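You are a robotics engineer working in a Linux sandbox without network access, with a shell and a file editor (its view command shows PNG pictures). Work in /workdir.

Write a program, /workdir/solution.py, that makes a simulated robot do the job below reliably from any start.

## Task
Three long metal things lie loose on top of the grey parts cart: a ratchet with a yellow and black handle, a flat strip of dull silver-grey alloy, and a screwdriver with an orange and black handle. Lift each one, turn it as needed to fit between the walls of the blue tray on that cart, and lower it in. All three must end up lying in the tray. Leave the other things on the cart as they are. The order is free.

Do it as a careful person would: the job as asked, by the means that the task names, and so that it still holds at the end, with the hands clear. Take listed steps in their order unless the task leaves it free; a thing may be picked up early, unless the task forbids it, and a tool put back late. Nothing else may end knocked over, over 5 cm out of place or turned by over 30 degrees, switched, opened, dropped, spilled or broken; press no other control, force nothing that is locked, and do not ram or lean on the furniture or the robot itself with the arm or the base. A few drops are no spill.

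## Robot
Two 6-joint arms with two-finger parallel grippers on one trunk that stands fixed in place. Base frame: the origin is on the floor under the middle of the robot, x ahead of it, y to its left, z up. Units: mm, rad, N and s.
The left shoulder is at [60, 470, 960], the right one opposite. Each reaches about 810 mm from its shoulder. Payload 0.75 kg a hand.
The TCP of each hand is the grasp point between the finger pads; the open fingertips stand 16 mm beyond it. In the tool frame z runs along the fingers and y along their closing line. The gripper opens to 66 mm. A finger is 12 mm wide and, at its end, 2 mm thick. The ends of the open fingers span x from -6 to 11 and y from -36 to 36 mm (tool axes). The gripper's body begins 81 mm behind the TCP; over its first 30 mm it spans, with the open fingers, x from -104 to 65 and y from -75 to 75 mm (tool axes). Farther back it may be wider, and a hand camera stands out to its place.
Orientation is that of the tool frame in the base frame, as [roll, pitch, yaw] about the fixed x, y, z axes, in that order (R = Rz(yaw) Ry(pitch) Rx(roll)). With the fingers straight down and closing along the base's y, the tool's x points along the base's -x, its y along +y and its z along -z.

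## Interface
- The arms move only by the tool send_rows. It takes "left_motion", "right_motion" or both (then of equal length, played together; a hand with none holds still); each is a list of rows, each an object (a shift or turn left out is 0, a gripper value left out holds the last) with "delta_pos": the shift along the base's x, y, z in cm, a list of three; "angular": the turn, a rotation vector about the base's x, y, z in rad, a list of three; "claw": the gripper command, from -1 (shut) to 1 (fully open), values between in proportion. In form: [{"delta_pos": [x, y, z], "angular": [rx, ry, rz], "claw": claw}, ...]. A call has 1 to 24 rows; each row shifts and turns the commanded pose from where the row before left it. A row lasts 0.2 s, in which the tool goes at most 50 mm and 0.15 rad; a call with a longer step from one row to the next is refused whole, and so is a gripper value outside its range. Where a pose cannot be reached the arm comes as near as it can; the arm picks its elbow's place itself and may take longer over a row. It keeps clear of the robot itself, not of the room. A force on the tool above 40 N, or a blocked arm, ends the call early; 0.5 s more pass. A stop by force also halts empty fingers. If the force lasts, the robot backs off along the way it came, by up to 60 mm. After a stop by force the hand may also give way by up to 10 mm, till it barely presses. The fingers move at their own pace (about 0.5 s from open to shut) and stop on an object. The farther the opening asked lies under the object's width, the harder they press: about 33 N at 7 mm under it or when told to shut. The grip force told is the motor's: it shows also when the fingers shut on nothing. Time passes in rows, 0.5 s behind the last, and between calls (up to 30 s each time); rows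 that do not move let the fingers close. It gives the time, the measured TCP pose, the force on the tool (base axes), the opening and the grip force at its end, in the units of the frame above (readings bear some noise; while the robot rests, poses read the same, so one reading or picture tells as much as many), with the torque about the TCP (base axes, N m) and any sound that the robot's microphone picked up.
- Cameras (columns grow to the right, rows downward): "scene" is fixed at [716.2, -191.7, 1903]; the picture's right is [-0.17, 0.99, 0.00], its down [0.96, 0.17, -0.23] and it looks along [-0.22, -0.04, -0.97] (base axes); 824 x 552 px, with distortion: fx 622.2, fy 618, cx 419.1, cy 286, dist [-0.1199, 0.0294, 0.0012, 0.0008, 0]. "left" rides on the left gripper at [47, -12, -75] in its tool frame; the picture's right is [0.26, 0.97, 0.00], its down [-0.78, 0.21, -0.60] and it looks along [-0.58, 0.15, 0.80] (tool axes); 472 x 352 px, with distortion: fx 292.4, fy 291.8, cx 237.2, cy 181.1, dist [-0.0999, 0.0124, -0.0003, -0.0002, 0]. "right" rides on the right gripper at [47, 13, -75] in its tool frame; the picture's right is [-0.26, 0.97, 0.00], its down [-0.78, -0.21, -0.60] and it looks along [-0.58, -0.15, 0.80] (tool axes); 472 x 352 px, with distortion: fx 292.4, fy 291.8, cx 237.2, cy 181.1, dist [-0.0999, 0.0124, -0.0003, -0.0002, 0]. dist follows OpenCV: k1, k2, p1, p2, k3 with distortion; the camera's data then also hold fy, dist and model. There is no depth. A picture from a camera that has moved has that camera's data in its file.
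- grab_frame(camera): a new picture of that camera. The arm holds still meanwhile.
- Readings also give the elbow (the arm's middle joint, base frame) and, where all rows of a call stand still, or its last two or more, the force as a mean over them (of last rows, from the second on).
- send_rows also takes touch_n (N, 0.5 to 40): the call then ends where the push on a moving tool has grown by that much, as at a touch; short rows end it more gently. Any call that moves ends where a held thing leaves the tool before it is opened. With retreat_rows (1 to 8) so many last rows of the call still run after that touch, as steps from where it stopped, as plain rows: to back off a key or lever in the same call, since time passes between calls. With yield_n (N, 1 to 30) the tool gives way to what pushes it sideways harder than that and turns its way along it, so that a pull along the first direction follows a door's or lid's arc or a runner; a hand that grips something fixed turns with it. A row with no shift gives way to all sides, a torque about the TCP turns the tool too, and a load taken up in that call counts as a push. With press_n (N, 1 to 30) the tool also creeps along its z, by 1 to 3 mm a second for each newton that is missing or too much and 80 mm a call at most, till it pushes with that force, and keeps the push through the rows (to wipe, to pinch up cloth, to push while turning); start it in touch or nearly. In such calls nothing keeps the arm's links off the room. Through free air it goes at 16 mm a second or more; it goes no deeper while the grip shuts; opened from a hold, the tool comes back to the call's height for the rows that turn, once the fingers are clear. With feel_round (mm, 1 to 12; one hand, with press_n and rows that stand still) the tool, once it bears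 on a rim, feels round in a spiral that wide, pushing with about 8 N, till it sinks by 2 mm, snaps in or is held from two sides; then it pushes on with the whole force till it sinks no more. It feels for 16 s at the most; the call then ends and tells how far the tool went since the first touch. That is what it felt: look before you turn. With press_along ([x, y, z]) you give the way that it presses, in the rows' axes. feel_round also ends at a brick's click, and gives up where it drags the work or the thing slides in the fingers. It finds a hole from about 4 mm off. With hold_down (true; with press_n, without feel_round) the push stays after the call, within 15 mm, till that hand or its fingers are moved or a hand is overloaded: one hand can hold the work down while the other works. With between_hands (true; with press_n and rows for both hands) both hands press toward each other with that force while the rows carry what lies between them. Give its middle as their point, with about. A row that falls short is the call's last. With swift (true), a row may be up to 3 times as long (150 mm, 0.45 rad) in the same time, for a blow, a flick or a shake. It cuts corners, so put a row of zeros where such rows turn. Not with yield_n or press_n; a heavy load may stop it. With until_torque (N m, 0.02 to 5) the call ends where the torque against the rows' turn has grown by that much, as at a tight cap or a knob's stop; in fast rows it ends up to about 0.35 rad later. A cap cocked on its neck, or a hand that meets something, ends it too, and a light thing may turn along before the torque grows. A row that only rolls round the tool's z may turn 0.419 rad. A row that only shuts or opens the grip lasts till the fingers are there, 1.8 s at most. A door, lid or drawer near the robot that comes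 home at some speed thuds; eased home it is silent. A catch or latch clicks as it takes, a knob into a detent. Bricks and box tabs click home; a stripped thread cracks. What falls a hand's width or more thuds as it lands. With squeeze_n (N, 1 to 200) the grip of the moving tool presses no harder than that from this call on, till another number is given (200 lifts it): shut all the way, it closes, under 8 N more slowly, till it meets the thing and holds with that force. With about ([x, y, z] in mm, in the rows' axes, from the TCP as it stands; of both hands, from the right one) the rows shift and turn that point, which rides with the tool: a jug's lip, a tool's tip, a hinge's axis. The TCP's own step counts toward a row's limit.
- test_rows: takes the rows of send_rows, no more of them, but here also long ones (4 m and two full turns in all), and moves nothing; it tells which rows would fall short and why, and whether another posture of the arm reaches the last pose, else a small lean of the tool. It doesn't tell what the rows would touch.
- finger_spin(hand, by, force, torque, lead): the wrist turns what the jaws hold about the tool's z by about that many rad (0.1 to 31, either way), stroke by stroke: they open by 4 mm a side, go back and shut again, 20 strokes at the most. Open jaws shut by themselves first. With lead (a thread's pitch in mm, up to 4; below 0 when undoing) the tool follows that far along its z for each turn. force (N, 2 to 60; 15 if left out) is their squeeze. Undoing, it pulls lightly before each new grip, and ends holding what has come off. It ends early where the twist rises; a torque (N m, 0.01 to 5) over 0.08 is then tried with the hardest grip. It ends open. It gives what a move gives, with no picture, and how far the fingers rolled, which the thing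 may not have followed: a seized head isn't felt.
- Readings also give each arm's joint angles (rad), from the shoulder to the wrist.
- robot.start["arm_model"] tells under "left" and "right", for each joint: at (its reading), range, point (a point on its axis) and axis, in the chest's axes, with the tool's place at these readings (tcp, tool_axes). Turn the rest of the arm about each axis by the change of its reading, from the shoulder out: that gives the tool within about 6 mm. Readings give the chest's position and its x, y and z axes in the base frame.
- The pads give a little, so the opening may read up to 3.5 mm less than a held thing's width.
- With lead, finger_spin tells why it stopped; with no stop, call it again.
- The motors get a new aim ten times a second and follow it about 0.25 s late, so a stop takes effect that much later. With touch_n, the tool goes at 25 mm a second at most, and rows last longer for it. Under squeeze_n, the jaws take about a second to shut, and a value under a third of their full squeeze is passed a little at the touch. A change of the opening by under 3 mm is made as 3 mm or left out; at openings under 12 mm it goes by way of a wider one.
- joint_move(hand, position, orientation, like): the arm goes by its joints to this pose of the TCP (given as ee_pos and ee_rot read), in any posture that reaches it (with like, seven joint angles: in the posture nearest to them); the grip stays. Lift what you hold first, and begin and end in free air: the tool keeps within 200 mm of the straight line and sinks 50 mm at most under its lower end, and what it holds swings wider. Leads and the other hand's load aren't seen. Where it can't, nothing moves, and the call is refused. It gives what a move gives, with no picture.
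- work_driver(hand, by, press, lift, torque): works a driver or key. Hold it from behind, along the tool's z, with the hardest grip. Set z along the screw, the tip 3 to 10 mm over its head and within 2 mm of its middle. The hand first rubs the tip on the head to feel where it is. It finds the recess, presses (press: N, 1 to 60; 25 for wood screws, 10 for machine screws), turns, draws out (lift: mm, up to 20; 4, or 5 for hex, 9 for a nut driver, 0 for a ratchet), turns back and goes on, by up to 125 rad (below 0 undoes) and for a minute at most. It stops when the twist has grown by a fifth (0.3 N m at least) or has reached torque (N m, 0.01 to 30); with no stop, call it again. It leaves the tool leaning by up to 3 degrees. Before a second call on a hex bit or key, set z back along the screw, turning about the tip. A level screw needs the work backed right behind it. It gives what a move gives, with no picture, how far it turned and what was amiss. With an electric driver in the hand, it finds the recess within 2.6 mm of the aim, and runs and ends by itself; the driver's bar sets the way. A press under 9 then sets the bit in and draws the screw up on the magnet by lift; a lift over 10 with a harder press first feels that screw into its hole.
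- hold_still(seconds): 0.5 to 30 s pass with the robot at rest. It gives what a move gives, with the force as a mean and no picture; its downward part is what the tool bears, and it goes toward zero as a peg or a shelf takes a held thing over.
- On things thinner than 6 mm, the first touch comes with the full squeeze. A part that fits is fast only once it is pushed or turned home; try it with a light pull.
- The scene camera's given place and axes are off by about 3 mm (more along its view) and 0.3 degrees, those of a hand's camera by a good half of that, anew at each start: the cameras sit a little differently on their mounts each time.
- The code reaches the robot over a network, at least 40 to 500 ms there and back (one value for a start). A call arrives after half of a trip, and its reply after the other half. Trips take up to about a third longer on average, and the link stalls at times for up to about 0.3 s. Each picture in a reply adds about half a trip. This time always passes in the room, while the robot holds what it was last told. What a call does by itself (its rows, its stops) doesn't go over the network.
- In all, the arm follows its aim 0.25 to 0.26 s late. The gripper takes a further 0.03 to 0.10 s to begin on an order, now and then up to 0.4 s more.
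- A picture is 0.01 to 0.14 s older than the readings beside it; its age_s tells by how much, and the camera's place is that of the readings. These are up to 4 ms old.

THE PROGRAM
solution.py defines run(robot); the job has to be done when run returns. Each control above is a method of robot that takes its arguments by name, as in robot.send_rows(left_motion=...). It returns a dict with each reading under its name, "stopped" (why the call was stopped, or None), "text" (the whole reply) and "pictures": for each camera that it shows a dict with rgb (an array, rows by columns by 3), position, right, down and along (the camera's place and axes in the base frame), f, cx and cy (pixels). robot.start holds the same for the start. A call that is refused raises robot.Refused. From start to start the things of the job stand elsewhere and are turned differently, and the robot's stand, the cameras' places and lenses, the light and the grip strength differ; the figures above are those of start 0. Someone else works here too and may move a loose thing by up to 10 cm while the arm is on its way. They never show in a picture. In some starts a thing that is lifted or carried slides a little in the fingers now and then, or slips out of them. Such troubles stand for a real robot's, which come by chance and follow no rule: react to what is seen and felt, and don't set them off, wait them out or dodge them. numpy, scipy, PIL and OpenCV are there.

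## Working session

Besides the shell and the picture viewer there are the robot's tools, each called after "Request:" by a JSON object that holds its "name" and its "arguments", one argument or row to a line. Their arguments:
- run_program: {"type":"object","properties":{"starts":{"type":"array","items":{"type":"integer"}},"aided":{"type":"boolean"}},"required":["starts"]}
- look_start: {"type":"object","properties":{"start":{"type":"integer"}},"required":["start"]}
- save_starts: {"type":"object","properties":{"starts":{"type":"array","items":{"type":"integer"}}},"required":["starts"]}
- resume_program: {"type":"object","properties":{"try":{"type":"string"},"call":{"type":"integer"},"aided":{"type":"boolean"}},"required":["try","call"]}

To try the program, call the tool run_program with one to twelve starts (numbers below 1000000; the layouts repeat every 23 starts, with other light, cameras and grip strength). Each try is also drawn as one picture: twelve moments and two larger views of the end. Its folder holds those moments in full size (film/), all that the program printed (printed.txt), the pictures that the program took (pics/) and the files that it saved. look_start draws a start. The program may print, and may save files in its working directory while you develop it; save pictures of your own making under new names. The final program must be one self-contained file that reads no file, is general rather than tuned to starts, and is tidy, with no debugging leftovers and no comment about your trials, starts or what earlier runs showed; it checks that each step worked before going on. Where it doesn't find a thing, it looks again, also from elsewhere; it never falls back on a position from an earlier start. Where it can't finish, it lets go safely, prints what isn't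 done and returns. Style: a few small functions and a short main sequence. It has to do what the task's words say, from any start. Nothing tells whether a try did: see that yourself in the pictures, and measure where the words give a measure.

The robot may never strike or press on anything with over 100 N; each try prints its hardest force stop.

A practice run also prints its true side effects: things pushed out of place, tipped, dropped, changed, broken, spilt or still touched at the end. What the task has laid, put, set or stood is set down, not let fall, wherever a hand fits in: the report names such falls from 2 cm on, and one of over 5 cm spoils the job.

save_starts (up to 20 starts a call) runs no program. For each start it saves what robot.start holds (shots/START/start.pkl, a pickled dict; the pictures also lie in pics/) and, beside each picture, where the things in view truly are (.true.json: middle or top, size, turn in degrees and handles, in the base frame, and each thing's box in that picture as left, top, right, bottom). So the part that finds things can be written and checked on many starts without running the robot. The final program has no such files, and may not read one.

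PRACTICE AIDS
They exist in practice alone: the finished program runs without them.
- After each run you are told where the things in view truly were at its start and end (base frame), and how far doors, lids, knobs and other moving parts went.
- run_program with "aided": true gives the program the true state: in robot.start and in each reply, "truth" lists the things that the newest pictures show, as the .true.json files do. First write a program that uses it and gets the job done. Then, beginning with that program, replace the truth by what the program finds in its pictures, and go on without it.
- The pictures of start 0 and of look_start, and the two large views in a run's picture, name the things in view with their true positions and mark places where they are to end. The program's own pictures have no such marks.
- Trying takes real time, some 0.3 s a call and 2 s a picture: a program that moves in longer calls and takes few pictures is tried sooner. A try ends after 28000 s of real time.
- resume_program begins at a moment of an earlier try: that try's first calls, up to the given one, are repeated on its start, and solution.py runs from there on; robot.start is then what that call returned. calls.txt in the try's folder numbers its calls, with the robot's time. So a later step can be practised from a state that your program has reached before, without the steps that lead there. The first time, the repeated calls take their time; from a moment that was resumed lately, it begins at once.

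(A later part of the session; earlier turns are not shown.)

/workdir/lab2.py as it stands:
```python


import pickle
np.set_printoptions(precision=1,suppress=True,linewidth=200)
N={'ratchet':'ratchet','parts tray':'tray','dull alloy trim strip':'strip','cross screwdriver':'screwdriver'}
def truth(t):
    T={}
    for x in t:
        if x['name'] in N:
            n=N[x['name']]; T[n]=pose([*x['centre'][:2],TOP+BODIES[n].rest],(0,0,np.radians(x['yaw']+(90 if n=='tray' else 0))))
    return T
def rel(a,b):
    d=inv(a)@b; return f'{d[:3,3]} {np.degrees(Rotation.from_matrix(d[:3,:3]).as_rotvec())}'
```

```bash
cd /workdir && cat mk.sh && cat vision.py
```

```text
cat vision.py arm.py plan.py main.py > core.py
if [ "$1" = final ]; then cp core.py solution.py; else cat core.py debug.py > solution.py; fi
"""Puts the ratchet, the alloy strip and the screwdriver into the blue tray on the parts cart.

The scene camera maps the cart. A search over grasps and lanes of the tray finds what the arms
can reach without touching a wall. The hand camera corrects the soft arm at each pick and place.
Units are mm and rad; a pose is a 4 x 4 matrix in the base frame.
"""
import itertools
from collections import namedtuple

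import cv2
import numpy as np
from scipy.fft import fft2, ifft2
from scipy.ndimage import gaussian_filter, gaussian_filter1d
from scipy.spatial.transform import Rotation

# ---------------------------------------------------------------- poses


def pose(position=(0, 0, 0), turn=(0, 0, 0)):
    """The pose with this position and rotation vector. Arrays among their numbers give a stack of poses."""
    numbers = np.stack(np.broadcast_arrays(*position, *turn), -1).astype(float)
    matrix = np.tile(np.eye(4), numbers.shape[:-1] + (1, 1))
    matrix[..., :3, :3] = Rotation.from_rotvec(numbers[..., 3:]).as_matrix()
    matrix[..., :3, 3] = numbers[..., :3]
    return matrix


def apply(matrix, points):
    return np.asarray(points) @ np.swapaxes(matrix[..., :3, :3], -1, -2) + matrix[..., None, :3, 3]


def offset(start, end):
    """The shift and the turn, in the base's axes, that lead from one pose to another."""
    return np.r_[(end - start)[:3, 3], Rotation.from_matrix(end[:3, :3] @ start[:3, :3].T).as_rotvec()]


def displaced(start, change):
    """The pose to which such an offset leads."""
    return pose(start[:3, 3] + change[:3], change[3:]) @ pose(-start[:3, 3]) @ start


def raised(matrix, height):
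    return pose((0, 0, height)) @ matrix


inv, norm = np.linalg.inv, np.linalg.norm

# ---------------------------------------------------------------- shapes

TOP = 788  # height of the cart's top
FULL_GAP = 66


def slab(half_x, half_y, heights, radius=0.5):
    """The corners of an upright box with rounded sides."""
    angle = np.linspace(0, np.pi / 2, 4)
    return np.array([(sx * (half_x - radius + radius * np.cos(a)), sy * (half_y - radius + radius * np.sin(a)), z)
                     for sx in (-1, 1) for sy in (-1, 1) for a in angle for z in heights])


def rod(profile, flatness=1.0, squareness=2.0):
    """Points on a round body along x, given as (x, radius) pairs."""
    angle = np.linspace(0, 2 * np.pi, 16, endpoint=False)
    ring = np.c_[np.cos(angle), np.sin(angle)]
    ring /= norm(ring, squareness, axis=1, keepdims=True)
    return np.array([(x, r * y, flatness * r * z) for x, r in profile for y, z in ring])


def fingers(gap, sections):
    """The corners of both fingers in the tool frame, from so many of their cross sections."""
    shape = [(16, (-1.7, 8), (0, 2.2)), (-15, (-11.4, 14.8), (2.3, 13.8)),
             (-42, (-20, 25), (4, 26)), (-65, (-23, 30), (6, 28))]
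    return [np.array([(x, side * (gap / 2 + y), z) for z, xs, ys in shape[:sections] for x in xs for y in ys])
            for side in (-1, 1)]


# A body's x runs along it, and its origin rests that high over the cart's top. Its parts are convex,
# each with the cue by which its outline stands out in a picture. The key cue tells that it is there.
Body = namedtuple('Body', 'rest key parts')
BODIES = {
    'fingertips': Body(0, 'dark', [('dark', finger) for finger in fingers(FULL_GAP, 2)]),
    'cart': Body(0, 'dark', [('dark', slab(293, 213, [32])), ('edge', slab(300, 220, [32]))]),
    'tray': Body(0, 'blue', [('blue', slab(130, 90, [44], 12)), ('blue', slab(129.5, 89.5, [2, 44], 12))]),
    'strip': Body(7, 'bright', [('bright', slab(109, 14.7, [6.5]))]),
    'ratchet': Body(12, 'yellow', [
        ('yellow', rod([(-99.5, 6), (-96, 12), (-89, 15), (-78, 15)], 0.82, 3)),
        ('dark', rod([(-78, 15), (-45, 15), (-20, 11.5)], 0.82, 3)),
        ('yellow', rod([(-20, 11.5), (-5, 12.3), (2, 11), (5, 8)], 0.82, 3)),
        ('edge', rod([(5, 7.3), (68, 7.3)], 0.6)),
        ('edge', slab(17, 17, [-9, 8], 17) + (83, 0, 0))]),
    'screwdriver': Body(15, 'orange', [
        ('orange', rod([(-102, 7), (-98, 14), (-91, 17), (-80, 17)], 0.9)),
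        ('dark', rod([(-80, 17), (-50, 16.5), (-22, 12.3)], 0.9)),
        ('orange', rod([(-22, 12.3), (-9, 13.5), (-2, 12), (2, 8)], 0.9)),
        ('bright', rod([(2, 2.5), (89, 2.5)])),
        ('dark', rod([(89, 2.8), (102, 2.5)]))]),
}
THINGS = ('strip', 'ratchet', 'screwdriver')

# ---------------------------------------------------------------- seeing


class View:
    """A picture with its camera, and for each cue the direction of its edges as complex numbers."""

    def __init__(self, picture):
        self.picture = picture
        self.eye = np.asarray(picture['position'], float)
        self.axes = np.array([picture['right'], picture['down'], picture['along']], float)
        smooth = cv2.GaussianBlur(np.asarray(picture['rgb'], np.float32), (0, 0), 0.8)
        r, g, b = (smooth + 12).transpose(2, 0, 1)
        light = cv2.GaussianBlur(np.maximum(r, b), (0, 0), 4)
        planes = {'bright': r, 'dark': -np.maximum(r, b), 'blue': np.maximum(b - 1.15 * r, 0),
                  'warm': np.maximum(r - 1.2 * b, 0)}
        self.edges = {}
        for cue, plane in planes.items():
            slope = (cv2.Sobel(plane, -1, 1, 0) + 1j * cv2.Sobel(plane, -1, 0, 1)) / 8
            self.edges[cue] = slope / np.hypot(cv2.dilate(abs(slope), np.ones((3, 3))), 0.025 * light)
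        yellow = gaussian_filter(planes['warm'] ** 2 * (g - 0.53 * r - 0.47 * b), 2) > 0
        self.edges['yellow'], self.edges['orange'] = self.edges['warm'] * yellow, self.edges['warm'] * ~yellow
        doubled = self.edges['bright'] ** 2
        self.edges['edge'] = doubled - gaussian_filter(doubled, 5)
        self.visible = np.ones(r.shape, np.uint8)

    def move(self, motion):
        self.eye, self.axes = apply(motion, [self.eye])[0], self.axes @ motion[:3, :3].T

    def project(self, points):
        """Pixels as column + i row; nan for what is far out of view."""
        x, y, z = np.moveaxis((points - self.eye) @ self.axes.T, -1, 0)
        z = np.where(z > 0.65 * np.hypot(x, y), z, np.nan)
        x, y, lens = x / z, y / z, self.picture
        k1, k2, p1, p2, k3 = lens.get('dist', np.zeros(5))
        rr = x * x + y * y
        gain = 1 + k1 * rr + k2 * rr ** 2 + k3 * rr ** 3
        column = lens['cx'] + lens['f'] * (x * gain + 2 * p1 * x * y + p2 * (rr + 2 * x * x))
        row = lens['cy'] + lens.get('fy', lens['f']) * (y * gain + 2 * p2 * x * y + p1 * (rr + 2 * y * y))
        return column + 1j * row

    def outline(self, points, spacing=3):
        """Samples of a convex part's outline: their places, pixels and inward normals."""
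        rays = points - self.eye
        flat = (rays[:, :2] / np.maximum(-rays[:, 2:], 1)).astype(np.float32)
        ring = points[cv2.convexHull(flat, returnPoints=False)[:, 0]]
        ring = np.vstack([ring, ring[:1]])
        way = np.r_[0, np.cumsum(np.linalg.norm(np.diff(ring, axis=0), axis=1))]
        dense = np.stack([np.interp(np.arange(0, way[-1], 0.5), way, c) for c in ring.T], 1)
        pixels = self.project(dense)
        steps = np.nan_to_num(np.diff(pixels))
        keep = 1 + np.flatnonzero(np.diff(np.cumsum(abs(steps)) // spacing))
        return dense[keep], pixels[keep], -1j * steps[keep] / abs(steps[keep])

    def cover(self, points, margin):
        """A mask that is 0 where a convex part, grown by margin pixels, hides what is behind it."""
        share = np.linspace(0, 0.5, 8)[:, None, None, None]
        pixels = self.project(points[:, None] * share + points * (1 - share)).ravel()
        pixels = pixels[np.isfinite(pixels)]
        mask = np.ones_like(self.visible)
        if len(pixels):
            cv2.fillConvexPoly(mask, cv2.convexHull(np.c_[pixels.real, pixels.imag].astype(np.int32)), 0)
        return (cv2.erode if margin > 0 else cv2.dilate)(mask, np.ones((2 * abs(margin) + 1,) * 2))

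    def hide(self, place, parts, margin):
        for part in parts:
            self.visible &= self.cover(apply(place, part), margin)

    def outlines(self, poses):
        """Yields name, cue and outline samples of each part, as far as nothing hides them."""
        parts = [(name, cue, apply(place, points)) for name, place in poses.items()
                 for cue, points in BODIES[name].parts]
        free = self.visible.copy()
        for name, cue, points in sorted(parts, key=lambda p: (p[0] not in THINGS, norm(p[2].mean(0) - self.eye))):
            spots, pixels, normals = self.outline(points)
            seen = sample(free, pixels[None])[0] > 0 if len(spots) else []
            if any(seen):
                yield name, cue, spots[seen], pixels[seen], normals[seen]
            if name in THINGS:
                free &= self.cover(points, -2)


def facing(cue, normals):
    """The cue 'edge' doubles its angles, so that it matches whichever side is the brighter."""
    return normals ** 2 if cue == 'edge' else normals


def sample(image, pixels):
    """An image's values at these pixels, 0 outside it."""
    if np.iscomplexobj(image):
        return sample(image.real, pixels) + 1j * sample(image.imag, pixels)
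    return cv2.remap(np.ascontiguousarray(image), pixels.real.astype(np.float32),
                     pixels.imag.astype(np.float32), cv2.INTER_LINEAR)


def slide_onto_peaks(slopes, profiles, offsets):
    """The likeliest vector v for which each offset slopes @ v lies on a peak of its profile.

    Runs mean shift, coarse to fine, from many guesses at once. Returns v and the values met.
    """
    each = np.arange(len(slopes))
    nearest = lambda moves: np.rint(2 * (moves @ slopes.T - offsets[0])).astype(int).clip(0, len(offsets) - 1)
    products = (slopes[:, :, None] * slopes[:, None]).reshape(-1, 36)
    moves = np.random.default_rng(0).normal(size=(40 + len(offsets), 6))
    for blur in np.r_[np.geomspace(offsets[-1] / 6, 1, 12), 1, 1, 1]:
        density, moment = (gaussian_filter1d(profiles ** 3 * factor, 2 * blur, mode='constant') + 1e-9
                           for factor in (1, offsets))
        density[:, [0, -1]] = moment[:, [0, -1]] = 1e-9
        index = nearest(moves)
        trust = 0.1 / blur ** 2 / (density[each, index] + 0.03)
        normal = ((trust * density[each, index]) @ products).reshape(-1, 6, 6) + np.eye(6)
        moves = np.linalg.solve(normal, ((trust * moment[each, index]) @ slopes)[..., None])[..., 0]
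    worth = 0.1 * np.log(density[each, nearest(moves)] + 0.03).sum(1) - 0.5 * (moves ** 2).sum(1)
    best = moves[worth.argmax()]
    return best, profiles[each, nearest(best)]


def fit(view, poses, pivot, spread, reach=12):
    """Moves the bodies together, about the pivot's axes, until their outlines lie on the edges seen.

    spread holds the likely size of the three shifts and three turns, reach is in pixels.
    Returns that motion and, for each body, how well each sample of its visible outline matches (0 to 1).
    """
    spread = np.asarray(spread, float)
    motion = lambda v: pivot @ pose(*np.split(v * spread, 2)) @ inv(pivot)
    offsets = np.arange(-reach, reach + 0.1, 0.5)
    owners, slopes, profiles = [], [], []
    for name, cue, spots, pixels, normals in view.outlines(poses):
        edges = sample(view.edges[cue] * view.visible, pixels[:, None] + normals[:, None] * offsets)
        moved = np.stack([view.project(apply(motion(v), spots)) for v in 0.01 * np.eye(6)], 1)
        profiles += list((edges / facing(cue, normals[:, None])).real)
        slopes += list(np.nan_to_num((moved - pixels[:, None]) / normals[:, None]).real / 0.01)
        owners += [name if cue == BODIES[name].key else ''] * len(spots)
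    if not owners:
        return np.eye(4), dict.fromkeys(poses, np.zeros(0))
    best, match = slide_onto_peaks(np.array(slopes), np.maximum(profiles, 0), offsets)
    return motion(best), {name: match[np.array(owners) == name] for name in poses}


def quality(match):
    return match.sum() / max(20, len(match))


def slide(view, name, place):
    """How far along its length a partly hidden body lies from this pose."""
    found = []
    for shift in np.arange(-108, 109, 12):
        guess = place @ pose((shift, 0, 0))
        motion, match = fit(view, {name: guess}, guess, (5, 4, 0, 0, 0, 0.02), 8)
        found.append(((match[name] - 0.25).sum() - abs(shift) / 20, (inv(place) @ motion @ guess)[0, 3]))
    return max(found)[1]


def from_above(view, frame, half_size, scale=2.5):
    """The view of the same camera turned straight down, cut to a rectangle on the cart's top."""
    right, down = frame[:3, 0], -frame[:3, 1]
    along, across = np.meshgrid(*(np.arange(-h, h, scale) for h in half_size))
    points = frame[:3, 3] + along[..., None] * right + across[..., None] * down
    pixels = np.nan_to_num(view.project(points))
    rows, columns = view.visible.shape
    rgb = sample(view.picture['rgb'], pixels.real.clip(0, columns - 1) + 1j * pixels.imag.clip(0, rows - 1))
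    offset = (view.eye - points[0, 0]) / scale
    above = View({'rgb': rgb, 'position': view.eye, 'right': right, 'down': down, 'along': (0, 0, -1),
                  'f': offset[2], 'cx': offset @ right, 'cy': offset @ down})
    above.visible = sample(view.visible, pixels)
    return above, points


def find(view, name, frame, half_size, turn_step=0.05):
    """Searches a rectangle for a body that lies level. Returns its pose and how well it matches."""
    body = BODIES[name]
    frame = raised(frame, body.rest)
    above, points = from_above(view, frame, half_size)
    spectra = {cue: fft2(above.edges[cue] * above.visible) * (2 if cue == body.key else 1) for cue, _ in body.parts}
    peaks = []
    for yaw in np.arange(0, np.pi * (1 if name in ('cart', 'tray', 'strip') else 2), turn_step):
        total = 0
        for cue, part in body.parts:
            _, pixels, normals = above.outline(apply(pose(frame[:3, 3], (0, 0, yaw)), part), 1)
            pixels = np.rint(pixels - above.project(frame[:3, 3]))
            stencil = np.zeros(above.visible.shape, np.complex64)
            np.add.at(stencil, (pixels.imag.astype(int), pixels.real.astype(int)), facing(cue, normals))
            total += spectra[cue] * fft2(stencil).conj()
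        total = cv2.GaussianBlur(ifft2(total).real, (0, 0), 0.7)
        peaks.append((total.max(), pose(points.reshape(-1, 3)[total.argmax()], (0, 0, yaw))))
    guess = max(peaks, key=lambda peak: peak[0])[1]
    motion, match = fit(view, {name: guess}, guess, (3, 3, 0, 0, 0, 0.02), 6)
    return motion @ guess, quality(match[name])
```

```bash
cd /workdir && cat arm.py plan.py
```

```text
# ---------------------------------------------------------------- arms

SHOULDERS = {'left': np.array([60.0, 470, 960]), 'right': np.array([60.0, -470, 960])}
ARM_LENGTH = 606   # shoulder to wrist, stretched
MAX_STRETCH = 584
HAND_LENGTH = 200  # wrist to TCP
SLACK = np.array([3, 22, 0, 9, 2.5, 4, 2.5]) / 1000  # by how much friction lets each joint trail
DOWNWARD = pose(turn=(0, np.pi, 0))


def both_sides(line, spacing=9):
    """Points along a broken line and along its mirror image in y."""
    points = np.vstack([np.linspace(a, b, 2 + int(norm(np.subtract(a, b)) / spacing)) for a, b in zip(line, line[1:])])
    return np.vstack([points, points * (1, -1, 1)])


# The convex parts behind the fingers, in the tool frame: their rail, and a camera on either side.
HAND = [both_sides([(-20, 75, -105), (-20, 75, -81), (-20, 0, -81), (20, 0, -81), (20, 75, -81), (20, 75, -105)], 25),
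        both_sides([(37, 25, -77), (62, 25, -77), (62, 25, -100)], 15),
        both_sides([(-20, 12, -103), (-104, 25, -103), (-110, 25, -135)], 20)]


def hand_edges(gap):
    """The outer edges of the open fingers and the hand, beginning at a fingertip."""
    tip, root = gap / 2 + 2, gap / 2 + 28
    return np.vstack([both_sides([(x, tip, 16), (back, root, -45)], 4) for x, back in ((-3, -20), (8, 27))] + HAND)


def wrist(tool):
    return tool[..., :3, 3] - HAND_LENGTH * tool[..., :3, 2]


def posture(side, tool):
    """For tool poses: the wrist's distance from the shoulder, the arm's bearing and the last joint's angle."""
    x, y, z = np.moveaxis(wrist(tool) - SHOULDERS[side], -1, 0)
    stretch, bearing = np.sqrt(x * x + y * y + z * z), np.arctan2(y, x)
    slope = np.arcsin(z / stretch) - np.arccos(np.minimum(stretch / ARM_LENGTH, 1))
    forearm = np.stack([np.cos(bearing), np.sin(bearing), np.tan(slope)], -1)
    twist = np.arctan2(-np.sum(forearm * tool[..., :3, 1], -1), -np.sum(forearm * tool[..., :3, 0], -1))
    return stretch, bearing, twist


def within_reach(side, tool):
    """The tool pose, drawn toward the shoulder at its height as far as the arm's length demands."""
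    x, y, z = wrist(tool) - SHOULDERS[side]
    excess = max(0, 1 - np.sqrt(MAX_STRETCH ** 2 - z * z) / np.hypot(x, y))
    return pose((-excess * x, -excess * y, 0)) @ tool


def path(side, start, end, step):
    """Tool poses from start to end. The wrist goes straight and turns within its range."""
    spin = sum(posture(side, end)[1:]) - sum(posture(side, start)[1:])
    lean = offset(start, pose(turn=(0, 0, -spin)) @ end)[3:]
    shift = wrist(end) - wrist(start)
    count = int((norm(shift) + 300 * (abs(spin) + norm(lean))) / step) + 1
    return [pose(wrist(start) + t * shift, (0, 0, t * spin)) @ pose(turn=t * lean) @ pose(-start[:3, 3])
            @ start @ pose((0, 0, HAND_LENGTH)) for t in np.linspace(0, 1, count + 1)]


def jacobian(model, angles):
    """The tool's shift and turn for each joint's turn, at these joint angles."""
    frame, joints = np.eye(4), []
    for turn, point, axis in zip(angles - model['at'], np.array(model['point']), np.array(model['axis'])):
        joints.append((apply(frame, [point])[0], frame[:3, :3] @ axis))
        frame = frame @ pose(point, turn * axis) @ pose(-point)
    tcp = apply(frame, [model['tcp']])[0]
    return np.array([np.r_[np.cross(axis, tcp - point), axis] for point, axis in joints]).T


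def rows_for(change):
    parts = 1 + int(max(norm(change[:3]) / 45, norm(change[3:]) / 0.14))
    return parts * [{'delta_pos': (change[:3] / parts / 10).tolist(), 'angular': (change[3:] / parts).tolist()}]


class Arm:
    """One arm. Its joints trail their command, and the tool lies off the readings by an error that is seen."""

    def __init__(self, robot, side):
        self.robot, self.side, self.reply = robot, side, robot.start
        self.command, self.slack, self.error = self.reading, np.zeros(7), np.zeros(6)
        view = View(robot.start['pictures'][side])
        motion, match = fit(view, {'fingertips': self.reading}, self.reading, (2, 2, 2, 0, 0, 0), 25)
        self.mount = inv(motion @ self.reading) @ self.reading if quality(match['fingertips']) > 0.4 else np.eye(4)

    @property
    def reading(self):
        turn = Rotation.from_euler('xyz', self.reply[self.side + '_ee_rot']).as_rotvec()
        return pose(self.reply[self.side + '_ee_pos'], turn)

    @property
    def tool(self):
        return displaced(self.reading, self.error)

    @property
    def gap(self):
        return self.reply[self.side + '_finger_gap']

    def send(self, rows):
        """Returns whether the rows ran to their end."""
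        self.reply = self.robot.send_rows(**{self.side + '_motion': rows})
        if self.reply['stopped']:
            self.command, self.slack = self.reading, np.zeros(7)
        return not self.reply['stopped']

    def grip(self, gap):
        self.send([{'claw': 2 * min(gap / FULL_GAP, 1) - 1}, {'delta_pos': [0, 0, 0]}])

    def steer(self, target, step=8):
        """Moves the tool to the target, allowing for its sag and taking up the slack of joints that reverse."""
        model, angles = self.robot.start['arm_model'][self.side], np.array(self.reply[self.side + '_joint angles'])
        poses = path(self.side, self.reading, within_reach(self.side, displaced(target, -self.error)), step)
        effect, rows = jacobian(model, angles), []
        sag = offset(self.reading, self.command) - effect @ self.slack
        for here, there in zip(poses, poses[1:]):
            turns = np.linalg.pinv(effect) @ offset(here, there)
            angles, self.slack = angles + turns, np.clip(self.slack + 15 * turns, -SLACK, SLACK)
            effect = jacobian(model, angles)
            command = displaced(there, sag + effect @ self.slack)
            rows += rows_for(offset(self.command, command))
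            self.command = command
        return all(self.send(rows[i:i + 24]) for i in range(0, len(rows), 24))

    def centre(self, target):
        """Steers to the target and works off the sideways miss. Returns False if something holds the hand up."""
        for _ in range(3):
            free = self.steer(target)
            miss = offset(target, self.tool)
            if not free or miss[2] > 8:
                return False
            if norm(miss[:2]) < 1.5:
                break
        return True

    def park(self):
        self.steer(pose((300, 0.9 * SHOULDERS[self.side][1], 1060)) @ DOWNWARD, 40)

    def look(self):
        """The hand camera's view, without the fingers."""
        view = View(self.robot.grab_frame(camera=self.side)['pictures'][self.side])
        view.move(self.tool @ self.mount @ inv(self.reading))
        view.hide(self.tool, fingers(self.gap, 4), 4)
        return view

    def look_from_above(self):
        """The scene camera's view, without this hand and forearm."""
        view = View(self.robot.grab_frame(camera='scene')['pictures']['scene'])
        forearm = np.vstack([slab(32, 32, (-20, 20), 32) + end for end in (wrist(self.tool), self.reply[self.side + '_elbow'])])
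        view.hide(np.eye(4), [forearm], 2)
        view.hide(self.tool, HAND + fingers(self.gap, 4) + [slab(25, 35, (-50, -HAND_LENGTH))], 2)
        return view

    def locate(self, view, world, doubt):
        """Corrects the tool's error so that the hand's view agrees with the map. Returns the matches."""
        for scale in (doubt, 0.2):
            spread = scale * np.array([8, 8, 5, 0.04, 0.04, 0.04])
            motion, match = fit(view, world, pose(self.tool[:3, 3]), spread, round(55 * scale))
            self.error = offset(self.reading, inv(motion) @ self.tool)
            view.move(inv(motion))
        return match


# ---------------------------------------------------------------- planning

# Where along a thing it balances, how far from there it can be held, its width there, how far
# the fingertips pass its axis, and how far the hand may roll about it.
Hold = namedtuple('Hold', 'middle leeway width opening bite roll')
HOLDS = {'strip': Hold(0, 70, 31, 39, 3.5, 0.08), 'ratchet': Hold(32, 6, 15, 28, 11, 0.25),
         'screwdriver': Hold(-40, 6, 32, 42, 10, 0.25)}
TRAY_FLOOR = 4
LANES = (-46, 46, 0)


WALLS = {'cart': (296.5, 216.5, 7, 32), 'tray': (128.5, 88.5, 3, 45)}  # half length and width, thickness, height
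BLOCKS = {name: [(points.min(0), points.max(0)) for _, points in BODIES[name].parts] for name in THINGS}


def clearance(points, world):
    """Each point's distance from the nearest thing or wall, negative beyond a wall as seen from the first point."""
    room = np.inf
    for name, place in world.items():
        x, y, z = np.moveaxis(apply(inv(place), points), -1, 0)
        if name in WALLS:
            half_x, half_y, thickness, height = WALLS[name]
            inside = np.minimum(half_x - abs(x), half_y - abs(y))
            side = 1 if name == 'cart' else np.sign(inside[..., :1])
            room = np.minimum(room, np.maximum(side * inside - thickness / 2, z - height))
        for low, high in BLOCKS.get(name, ()):
            room = np.minimum(room, np.max([low[0] - x, x - high[0], abs(y) - high[1], z - high[2]], 0))
    return room


def without(world, name):
    return {key: place for key, place in world.items() if key != name}


def crowding(points, world, margin):
    """A cost that grows as the points come nearer to anything than the margin."""
    return norm(np.maximum(margin - clearance(points, world), 0), 8, axis=-1) ** 3 / (6 * margin)


def strain(side, tool, world, name):
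    """The cost of tool poses at a thing: a stretched arm, a wound-up wrist, a hand lying flat or near a wall."""
    stretch, _, twist = posture(side, raised(tool, 20))
    excess = [(stretch - 535) / 22, (stretch - 570) / 4, (abs(twist) - 2) / 0.3, (0.76 + tool[..., 2, 2]) / 0.025]
    edges = apply(tool, hand_edges(HOLDS[name].opening))
    return (np.maximum(excess, 0) ** 3).sum(0) + crowding(edges, without(world, name), 9)


def grasp_for(name, flip, choice):
    """Tool poses in a thing's frame; choice sets the place along it and the hand's pitch and roll."""
    hold = HOLDS[name]
    along, pitch, roll = hold.middle + hold.leeway * np.tanh(choice[0] / 2), 0.3 * choice[1], hold.roll * choice[2]
    bite = np.minimum(hold.bite, (BODIES[name].rest - hold.opening / 2 * abs(np.sin(roll))) / np.cos(roll))
    height = 16 * np.cos(pitch) + 6 * abs(np.sin(pitch)) - bite
    return (pose((along, 0, 0), (0, 0, flip)) @ pose(turn=(roll, 0, 0))
            @ pose((0, 0, height), (0, -pitch, 0)) @ DOWNWARD)


def berth_for(name, lane, flip, choice):
    """Poses of a thing in the tray's frame; choice shifts and turns it a little in its lane."""
    x, y, roll, pitch, yaw = (choice.T * (5, 5, 0.2, 0.025, 0.03)).T
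    return pose((x, lane + y, TRAY_FLOOR + BODIES[name].rest), (0, 0, flip + yaw)) @ pose(turn=(roll, pitch, 0))


def berth_cost(side, world, name, berth, grasp):
    edges = both_sides([(x, high[1], 0) for low, high in BLOCKS[name] for x in (low[0], high[0])])
    place = world['tray'] @ berth
    return strain(side, place @ grasp, world, name) + crowding(apply(place, edges), without(world, name), 14) / 2


def cheapest(cost, size):
    """The least of cost(choice) + |choice|^2 and its choice, found by a shrinking random search."""
    rng, best = np.random.default_rng(0), np.zeros((size, 12))
    for spread in np.geomspace(1.2, 0.08, 12):
        choices = np.c_[best, np.repeat(best, 8, 1) + spread * rng.normal(size=(size, 96))]
        costs = cost(choices) + (choices ** 2).sum(0)
        best = choices[:, costs.argsort()[:12]]
    return costs.min(), best[:, 0]


Plan = namedtuple('Plan', 'cost name lane side grasp berth')


def plan_transfer(world, name, lane):
    """The best arm, grasp and berth to bring a thing into a lane."""
    plans = []
    for side, flip, way in itertools.product(SHOULDERS, (0, np.pi), (0, np.pi)):
        def cost(choice):
            grasp = grasp_for(name, flip, choice[:3])
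            return (strain(side, world[name] @ grasp, world, name)
                    + berth_cost(side, world, name, berth_for(name, lane, way, choice[3:]), grasp))
        least, choice = cheapest(cost, 8)
        plans.append(Plan(least, name, lane, side, grasp_for(name, flip, choice[:3]), berth_for(name, lane, way, choice[3:])))
    return min(plans, key=lambda plan: plan.cost)


def plan_next(world, names):
    """Shares out the lanes among these things and returns the plan for the hardest of them."""
    plans = {(name, lane): plan_transfer(world, name, lane) for name in names for lane in LANES}
    shares = [[plans[pair] for pair in zip(names, lanes)] for lanes in itertools.permutations(LANES)]
    return max(min(shares, key=lambda share: sum(plan.cost for plan in share)), key=lambda plan: plan.cost)
```

```bash
cd /workdir && cat main.py debug.py && cat tr.sh && cat vw.py && cat tp.py && ls runs | tail -30
```

```text
# ---------------------------------------------------------------- the job

CARRY = 80  # how high a thing is carried over the cart's top


def survey(view):
    world = {'cart': find(view, 'cart', pose((600, 0, TOP)), (500, 600), 0.025)[0]}
    for name in ('tray',) + THINGS:
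        place, match = find(view, name, world['cart'], (320, 240))
        if match > 0.3:
            world[name] = place
    return world


def in_tray(world, name):
    points = np.vstack([part for _, part in BODIES[name].parts])
    return (abs(apply(inv(world['tray']) @ world[name], points))[:, :2] < (127, 89)).all()


def follow_tray(view, world):
    """The map after a new look at the cart and the tray. Things go along with what they lie on."""
    motions = {}
    for name in ('cart', 'tray'):
        place, match = find(view, name, world['cart'], (400, 320), 0.025)
        place = place @ pose(turn=(0, 0, np.pi * (place[:3, 0] @ world[name][:3, 0] < 0)))
        motions[name] = place @ inv(world[name]) if match > 0.3 else np.eye(4)
    return {name: motions.get(name, motions['tray' if in_tray(world, name) else 'cart']) @ world[name] for name in world}


def pick(arm, world, plan):
    name, hold = plan.name, HOLDS[plan.name]
    place = world[name]
    arm.error = np.zeros(6)
    arm.grip(hold.opening)
    arm.steer(raised(place @ plan.grasp @ pose((0, 0, -90)), 20), 35)
    arm.steer(place @ plan.grasp @ pose((0, 0, -85)))
    for doubt, back in ((1, 55), (0.35, 30), (0.3, 12)):
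        view = arm.look()
        arm.locate(view, world, doubt)
        motion, match = fit(view, {name: world[name]}, world[name], (3, 3, 0, 0, 0, 0.02), 15)
        goal = motion @ world[name] @ plan.grasp
        if quality(match[name]) < 0.3 or not arm.centre(goal @ pose((0, 0, -back))):
            return False
    if not arm.steer(goal) or offset(goal, arm.tool)[2] > 7:
        return False
    arm.grip(0)
    if abs(arm.gap - hold.width) > 5 or abs(slide(arm.look_from_above(), name, world[name])) > 14:
        return False
    arm.steer(raised(goal, CARRY))
    return arm.gap > 4


def held_pose(view, tool, plan):
    """Where the hand camera shows the held thing. It is then hidden from the view."""
    place = tool @ inv(plan.grasp)
    pivot = place @ pose((plan.grasp[0, 3], 0, 0))
    for scale in (1, 0.25):
        motion, match = fit(view, {plan.name: place}, pivot, scale * np.array([8, 1, 3, 0, 0.08, 0.04]), round(50 * scale))
        place = motion @ place
    view.hide(place, [part for _, part in BODIES[plan.name].parts], 6)
    return place, quality(match[plan.name])


def put(arm, world, plan):
    name, world = plan.name, without(world, plan.name)
    world = follow_tray(arm.look_from_above(), world)
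    arm.steer(raised(world['tray'] @ plan.berth @ plan.grasp, CARRY), 25)
    for doubt, height in ((0.8, 60), (0.35, 45), (0.3, 12)):
        if arm.gap < 4:
            return False
        view, above = arm.look(), arm.look_from_above()
        world = follow_tray(above, world)
        grasp = inv(held_pose(view, arm.tool, plan)[0]) @ arm.tool
        arm.locate(view, world, doubt)
        held = arm.tool @ inv(grasp)
        motion, match = fit(above, {name: held}, held, (12, 4, 0, 0, 0, 0.03), 18)
        along = (inv(held) @ motion @ held)[0, 3] * (quality(match[name]) > 0.5)
        yaw = offset(plan.grasp, grasp)[5]
        grasp = displaced(plan.grasp, np.array([grasp[0, 3] - plan.grasp[0, 3] - along, 0, 0, 0, 0, yaw]))
        goal = world['tray'] @ plan.berth @ grasp
        arm.centre(raised(goal, height))
    arm.steer(raised(goal, -3))
    return True


def withdraw(arm):
    arm.grip(arm.gap + 8)
    arm.steer(raised(arm.tool @ pose((0, 0, -70)), 40), 12)
    arm.park()


def run(robot):
    arms = {side: Arm(robot, side) for side in SHOULDERS}
    for arm in arms.values():
        arm.park()
    for _ in range(7):
        world = survey(View(robot.grab_frame(camera='scene')['pictures']['scene']))
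        left = [name for name in THINGS if name in world and not in_tray(world, name)]
        if not left:
            break
        plan = plan_next(world, left)
        if pick(arms[plan.side], world, plan):
            put(arms[plan.side], world, plan)
        withdraw(arms[plan.side])


# ---- lab only
import pickle, time
np.set_printoptions(precision=1,suppress=True,linewidth=200)
N={'ratchet':'ratchet','parts tray':'tray','dull alloy trim strip':'strip','cross screwdriver':'screwdriver'}
G={'truth':{}}; LOG=[]; OUT=open('trace.txt','w')
def say(*a): print(*a,file=OUT,flush=True)
def f6(o): return '['+' '.join(f'{x:.1f}' for x in o[:3])+' | '+' '.join(f'{x:.1f}' for x in np.degrees(o[3:]))+']'
def wrap(owner,name,after=None,before=None):
    d=globals() if owner is None else None
    f=d[name] if d else getattr(owner,name)
    def g(*a,**k):
        if before: before(*a,**k)
        r=f(*a,**k)
        if after: after(r,*a,**k)
        return r
    if d: d[name]=g
    else: setattr(owner,name,g)
class Spy:
    def __init__(s,r): s.r=r; s.n=0; s.start=r.start; s.Refused=r.Refused; s.see(r.start)
    def see(s,r):
        for x in r.get('truth') or []:
            n=N.get(x['name'])
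            if n:
                v=(*x['centre'],x['yaw'],x['tilt'],*x['foot_top_z']); o=G['truth'].get(n); G['truth'][n]=v
                if o is None or abs(np.subtract(v,o)).max()>1:
                    t=G['truth'].get('tray',v); d=apply(inv(pose((*t[:2],TOP),(0,0,np.radians(t[3])))),[v[:3]])[0]
                    say(f'      TRUE {n} {v[:3]} uvz {d} yaw {v[3]-t[3] if n!="tray" else v[3]} tilt {v[4]} z {v[5]-TOP}..{v[6]-TOP}')
    def grab_frame(s,**k):
        r=s.r.grab_frame(**k); s.n+=1; G['n']=s.n; s.see(r); a=G.get('arm')
        LOG.append(dict(n=s.n,cam=k['camera'],truth=dict(G['truth']),world=dict(G.get('world') or {}),plan=G.get('plan'),stage=G.get('stage'),reply=a and {k:v for k,v in a.reply.items() if k not in('pictures','arm_model')},error=a and a.error.copy(),side=a and a.side))
        return r
    def send_rows(s,**k):
        r=s.r.send_rows(**k); s.n+=1; G['n']=s.n; return r
def a_send(r,a,rows,**k):
    LOG.append(dict(n=G['n'],side=a.side,slack=a.slack,reading=a.reading,q=a.reply[a.side+'_joint angles'],rows=rows,F=a.reply[a.side+'_force'],M=a.reply[a.side+'_moment'],stage=G.get('stage'))); G['arm']=a; t=a.reply['text']; extra=[l for l in t.split('\n') if not l.startswith(('time','left_','right_','chest','stops so far')) and 'joints allow' not in l and l.strip()]
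    say(f'    #{G["n"]} {a.side[0]} rows {len(rows)} z {a.tool[2,3]-TOP:.1f} slack {np.rint(a.slack[[0,1,3,5]]*1000)} F {np.array(a.reply[a.side+"_force"])} gap {a.gap} st {posture(a.side,a.reading)[0]:.0f}',k or '',' '.join(extra)[:300])
wrap(Arm,'send',a_send)
wrap(Arm,'steer',lambda r,a,t,*k:say('        want',f6(G['want']),'miss',f6(offset(t,a.tool))),lambda a,t,*k:G.update(want=offset(a.tool,t)))
wrap(Arm,'locate',lambda r,a,v,w,d:say(f'   locate #{G["n"]} err',f6(a.error),{k[:5]:(round(float(quality(m)),2),len(m)) for k,m in r.items() if len(m)}))
wrap(None,'slide',lambda r,v,n,p:say(f'   slide #{G["n"]} {n} {r:.1f} guess in tray {(inv(G["world"]["tray"])@p)[:3,3]}'))
wrap(None,'held_pose',lambda r,v,t,p:say(f'   inhand #{G["n"]}',f6(offset(p.grasp,inv(r[0])@t)),f'{r[1]:.2f}'))
def a_fit(r,v,P,pv,sp,*a):
    if tuple(sp)[0]==12 or a==(15,): say(f'   {"scene" if a!=(15,) else "thing"} fit',f6(offset(np.eye(4),inv(pv)@r[0]@pv)),[(round(float(quality(m)),2),len(m)) for m in r[1].values()],'at',(inv(G["world"]["tray"])@r[0]@pv)[:3,3])
wrap(None,'fit',a_fit)
wrap(None,'follow_tray',lambda r,*a:G.update(world=r))
wrap(None,'find',lambda r,v,n,*a:(G['stage']=='survey' or r[1]<.5) and say(f'  find #{G["n"]} {n} {r[1]:.2f} {r[0][:3,3]} {np.degrees(np.arctan2(r[0][1,0],r[0][0,0])):.1f}'))
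wrap(None,'survey',lambda r,*a:G.update(world=r),lambda *a:G.update(stage='survey'))
def desc(W,p):
    o=f'{p.name[:5]} {p.cost:5.1f} {p.side[0]} s{p.grasp[0,3]:4.0f} p{np.degrees(np.arcsin(p.grasp[0,2])):4.0f} at {p.berth[0,3]:3.0f} {p.berth[1,3]:3.0f}'
    for P in (W[p.name],W['tray']@p.berth):
        T=P@p.grasp; st,_,tw=posture(p.side,T); y=np.cross([0,0,1],P[:3,0])
        o+=f' | st {st:3.0f} tw {np.degrees(tw):4.0f} r {np.degrees(np.arctan2(T[:3,2]@y,-T[2,2])):3.0f} c {clearance(apply(T,hand_edges(HOLDS[p.name].opening)),without(W,p.name)).min():2.0f}'
    return o
def both(*a): say(*a); print(*a)
wrap(None,'plan_next',lambda r,w,n:(G.update(plan=tuple(r)),both(f'PLAN #{G["n"]}',desc(w,r))))
for n_ in ('pick','put'): wrap(None,n_,lambda r,*a,n_=n_:(say if r else both)(' ',n_,r,G['n']),lambda *a,n_=n_:G.update(stage=n_))
run_=run
def run(robot):
    try: run_(Spy(robot))
    finally: pickle.dump(LOG,open('log.pkl','wb'))
# tr.sh RUN [from to]: compact trace
grep -v "^    #[0-9]* . rows.*st [0-9]* *$" runs/$1/trace.txt | sed 's/want.*miss/miss/; s/^ *//; s/TRUE \([a-z]*\) ([^)]*)/T \1/' | cut -c1-170 | sed -n "${2:-1},${3:-1000}p"
"""vw.py RUN n n n: overlays of logged frames"""
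import sys
from t6 import *
run=sys.argv[1]; L=log(run); ims=[]
A=[e for e in pickle.load(open(f'runs/{run}/log.pkl','rb')) if 'cam' in e]
for n in map(int,sys.argv[2:]):
    e=L[n]; a=fake(e); a.robot=R(picn(run,n)); p=Plan(*e['plan']) if e['plan'] else None
    nxt=[x for x in A if x['n']>n]
    W=dict(e['world'])
    if e['cam']!='scene':
        a.error=e.get('after',nxt[0]['error']); v=a.look()
        if e['stage']=='put': W[p.name]=a.tool@inv(p.grasp)
        im=draw(None,v,W,2); im=cv2.resize(im,(708,528),interpolation=cv2.INTER_AREA)
    else:
        v=View(picn(run,n)) if e['stage']=='survey' else a.look_from_above()
        if e['stage']=='survey' and nxt: W=nxt[0]['world']
        if e['stage']=='put': W[p.name]=a.tool@inv(p.grasp)
        im=draw(None,v,W,3,sp=6); c,_=cv2.findContours(cv2.resize(1-v.visible,None,fx=3,fy=3),0,1); cv2.drawContours(im,c,-1,(0,0,255))
        im=crop(im,v,W['tray'][:3,3] if e['stage']!='pick' else a.tool[:3,3],3,88,118)
    cv2.putText(im,str(n),(5,25),0,.8,(0,255,255),2); ims.append(im)
grid([cv2.resize(i,None,fx=.8,fy=.8,interpolation=cv2.INTER_AREA) for i in ims] if len(ims)>4 else ims,2 if len(ims)<5 else 3)
exec(open('vision.py').read()+open('arm.py').read()+open('plan.py').read()+open('lab2.py').read())
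from show import load
import time,sys
def W_(i):
    W=truth(load(i)[1]); W['cart']=W['tray']@pose((0,-190,0),(0,0,-np.pi/2)); return W
def desc(W,p):
    o=f'{p.name[:5]} {p.cost:5.1f} {p.side[0]} s{p.grasp[0,3]:4.0f} p{np.degrees(np.arcsin(p.grasp[0,2])):4.0f} at {p.berth[0,3]:3.0f} {p.berth[1,3]:3.0f}'
    for P in (W[p.name],W['tray']@p.berth):
        T=P@p.grasp; st,_,tw=posture(p.side,T); y=np.cross([0,0,1],P[:3,0])
        o+=f' | st {st:3.0f} tw {np.degrees(tw):4.0f} r {np.degrees(np.arctan2(T[:3,2]@y,-T[2,2])):3.0f} c {clearance(apply(T,hand_edges(HOLDS[p.name].opening)),without(W,p.name)).min():2.0f}'
    return o
if __name__=='__main__':
  for i in map(int,sys.argv[1:]):
    W=W_(i); t0=time.time()
    P={(n,l):plan_transfer(W,n,l) for n in THINGS for l in LANES}
    best=min(itertools.permutations(LANES),key=lambda ls:sum(P[k].cost for k in zip(THINGS,ls)))
    print(i,f'{time.time()-t0:.1f}s',[[round(P[n,l].cost) for l in LANES] for n in THINGS])
    for k in zip(THINGS,best): print('   ',desc(W,P[k]),flush=True)
003_start4
004_start4
005_start10
005_start2
005_start20
006_start14
006_start3
007_start11
007_start2
007_start5
008_start0
008_start1
008_start6
008_start7
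009_start11
009_start5
009_start8
010_start11
010_start12
010_start13
010_start15
010_start16
010_start17
010_start18
010_start19
010_start21
010_start22
010_start6
010_start9
```

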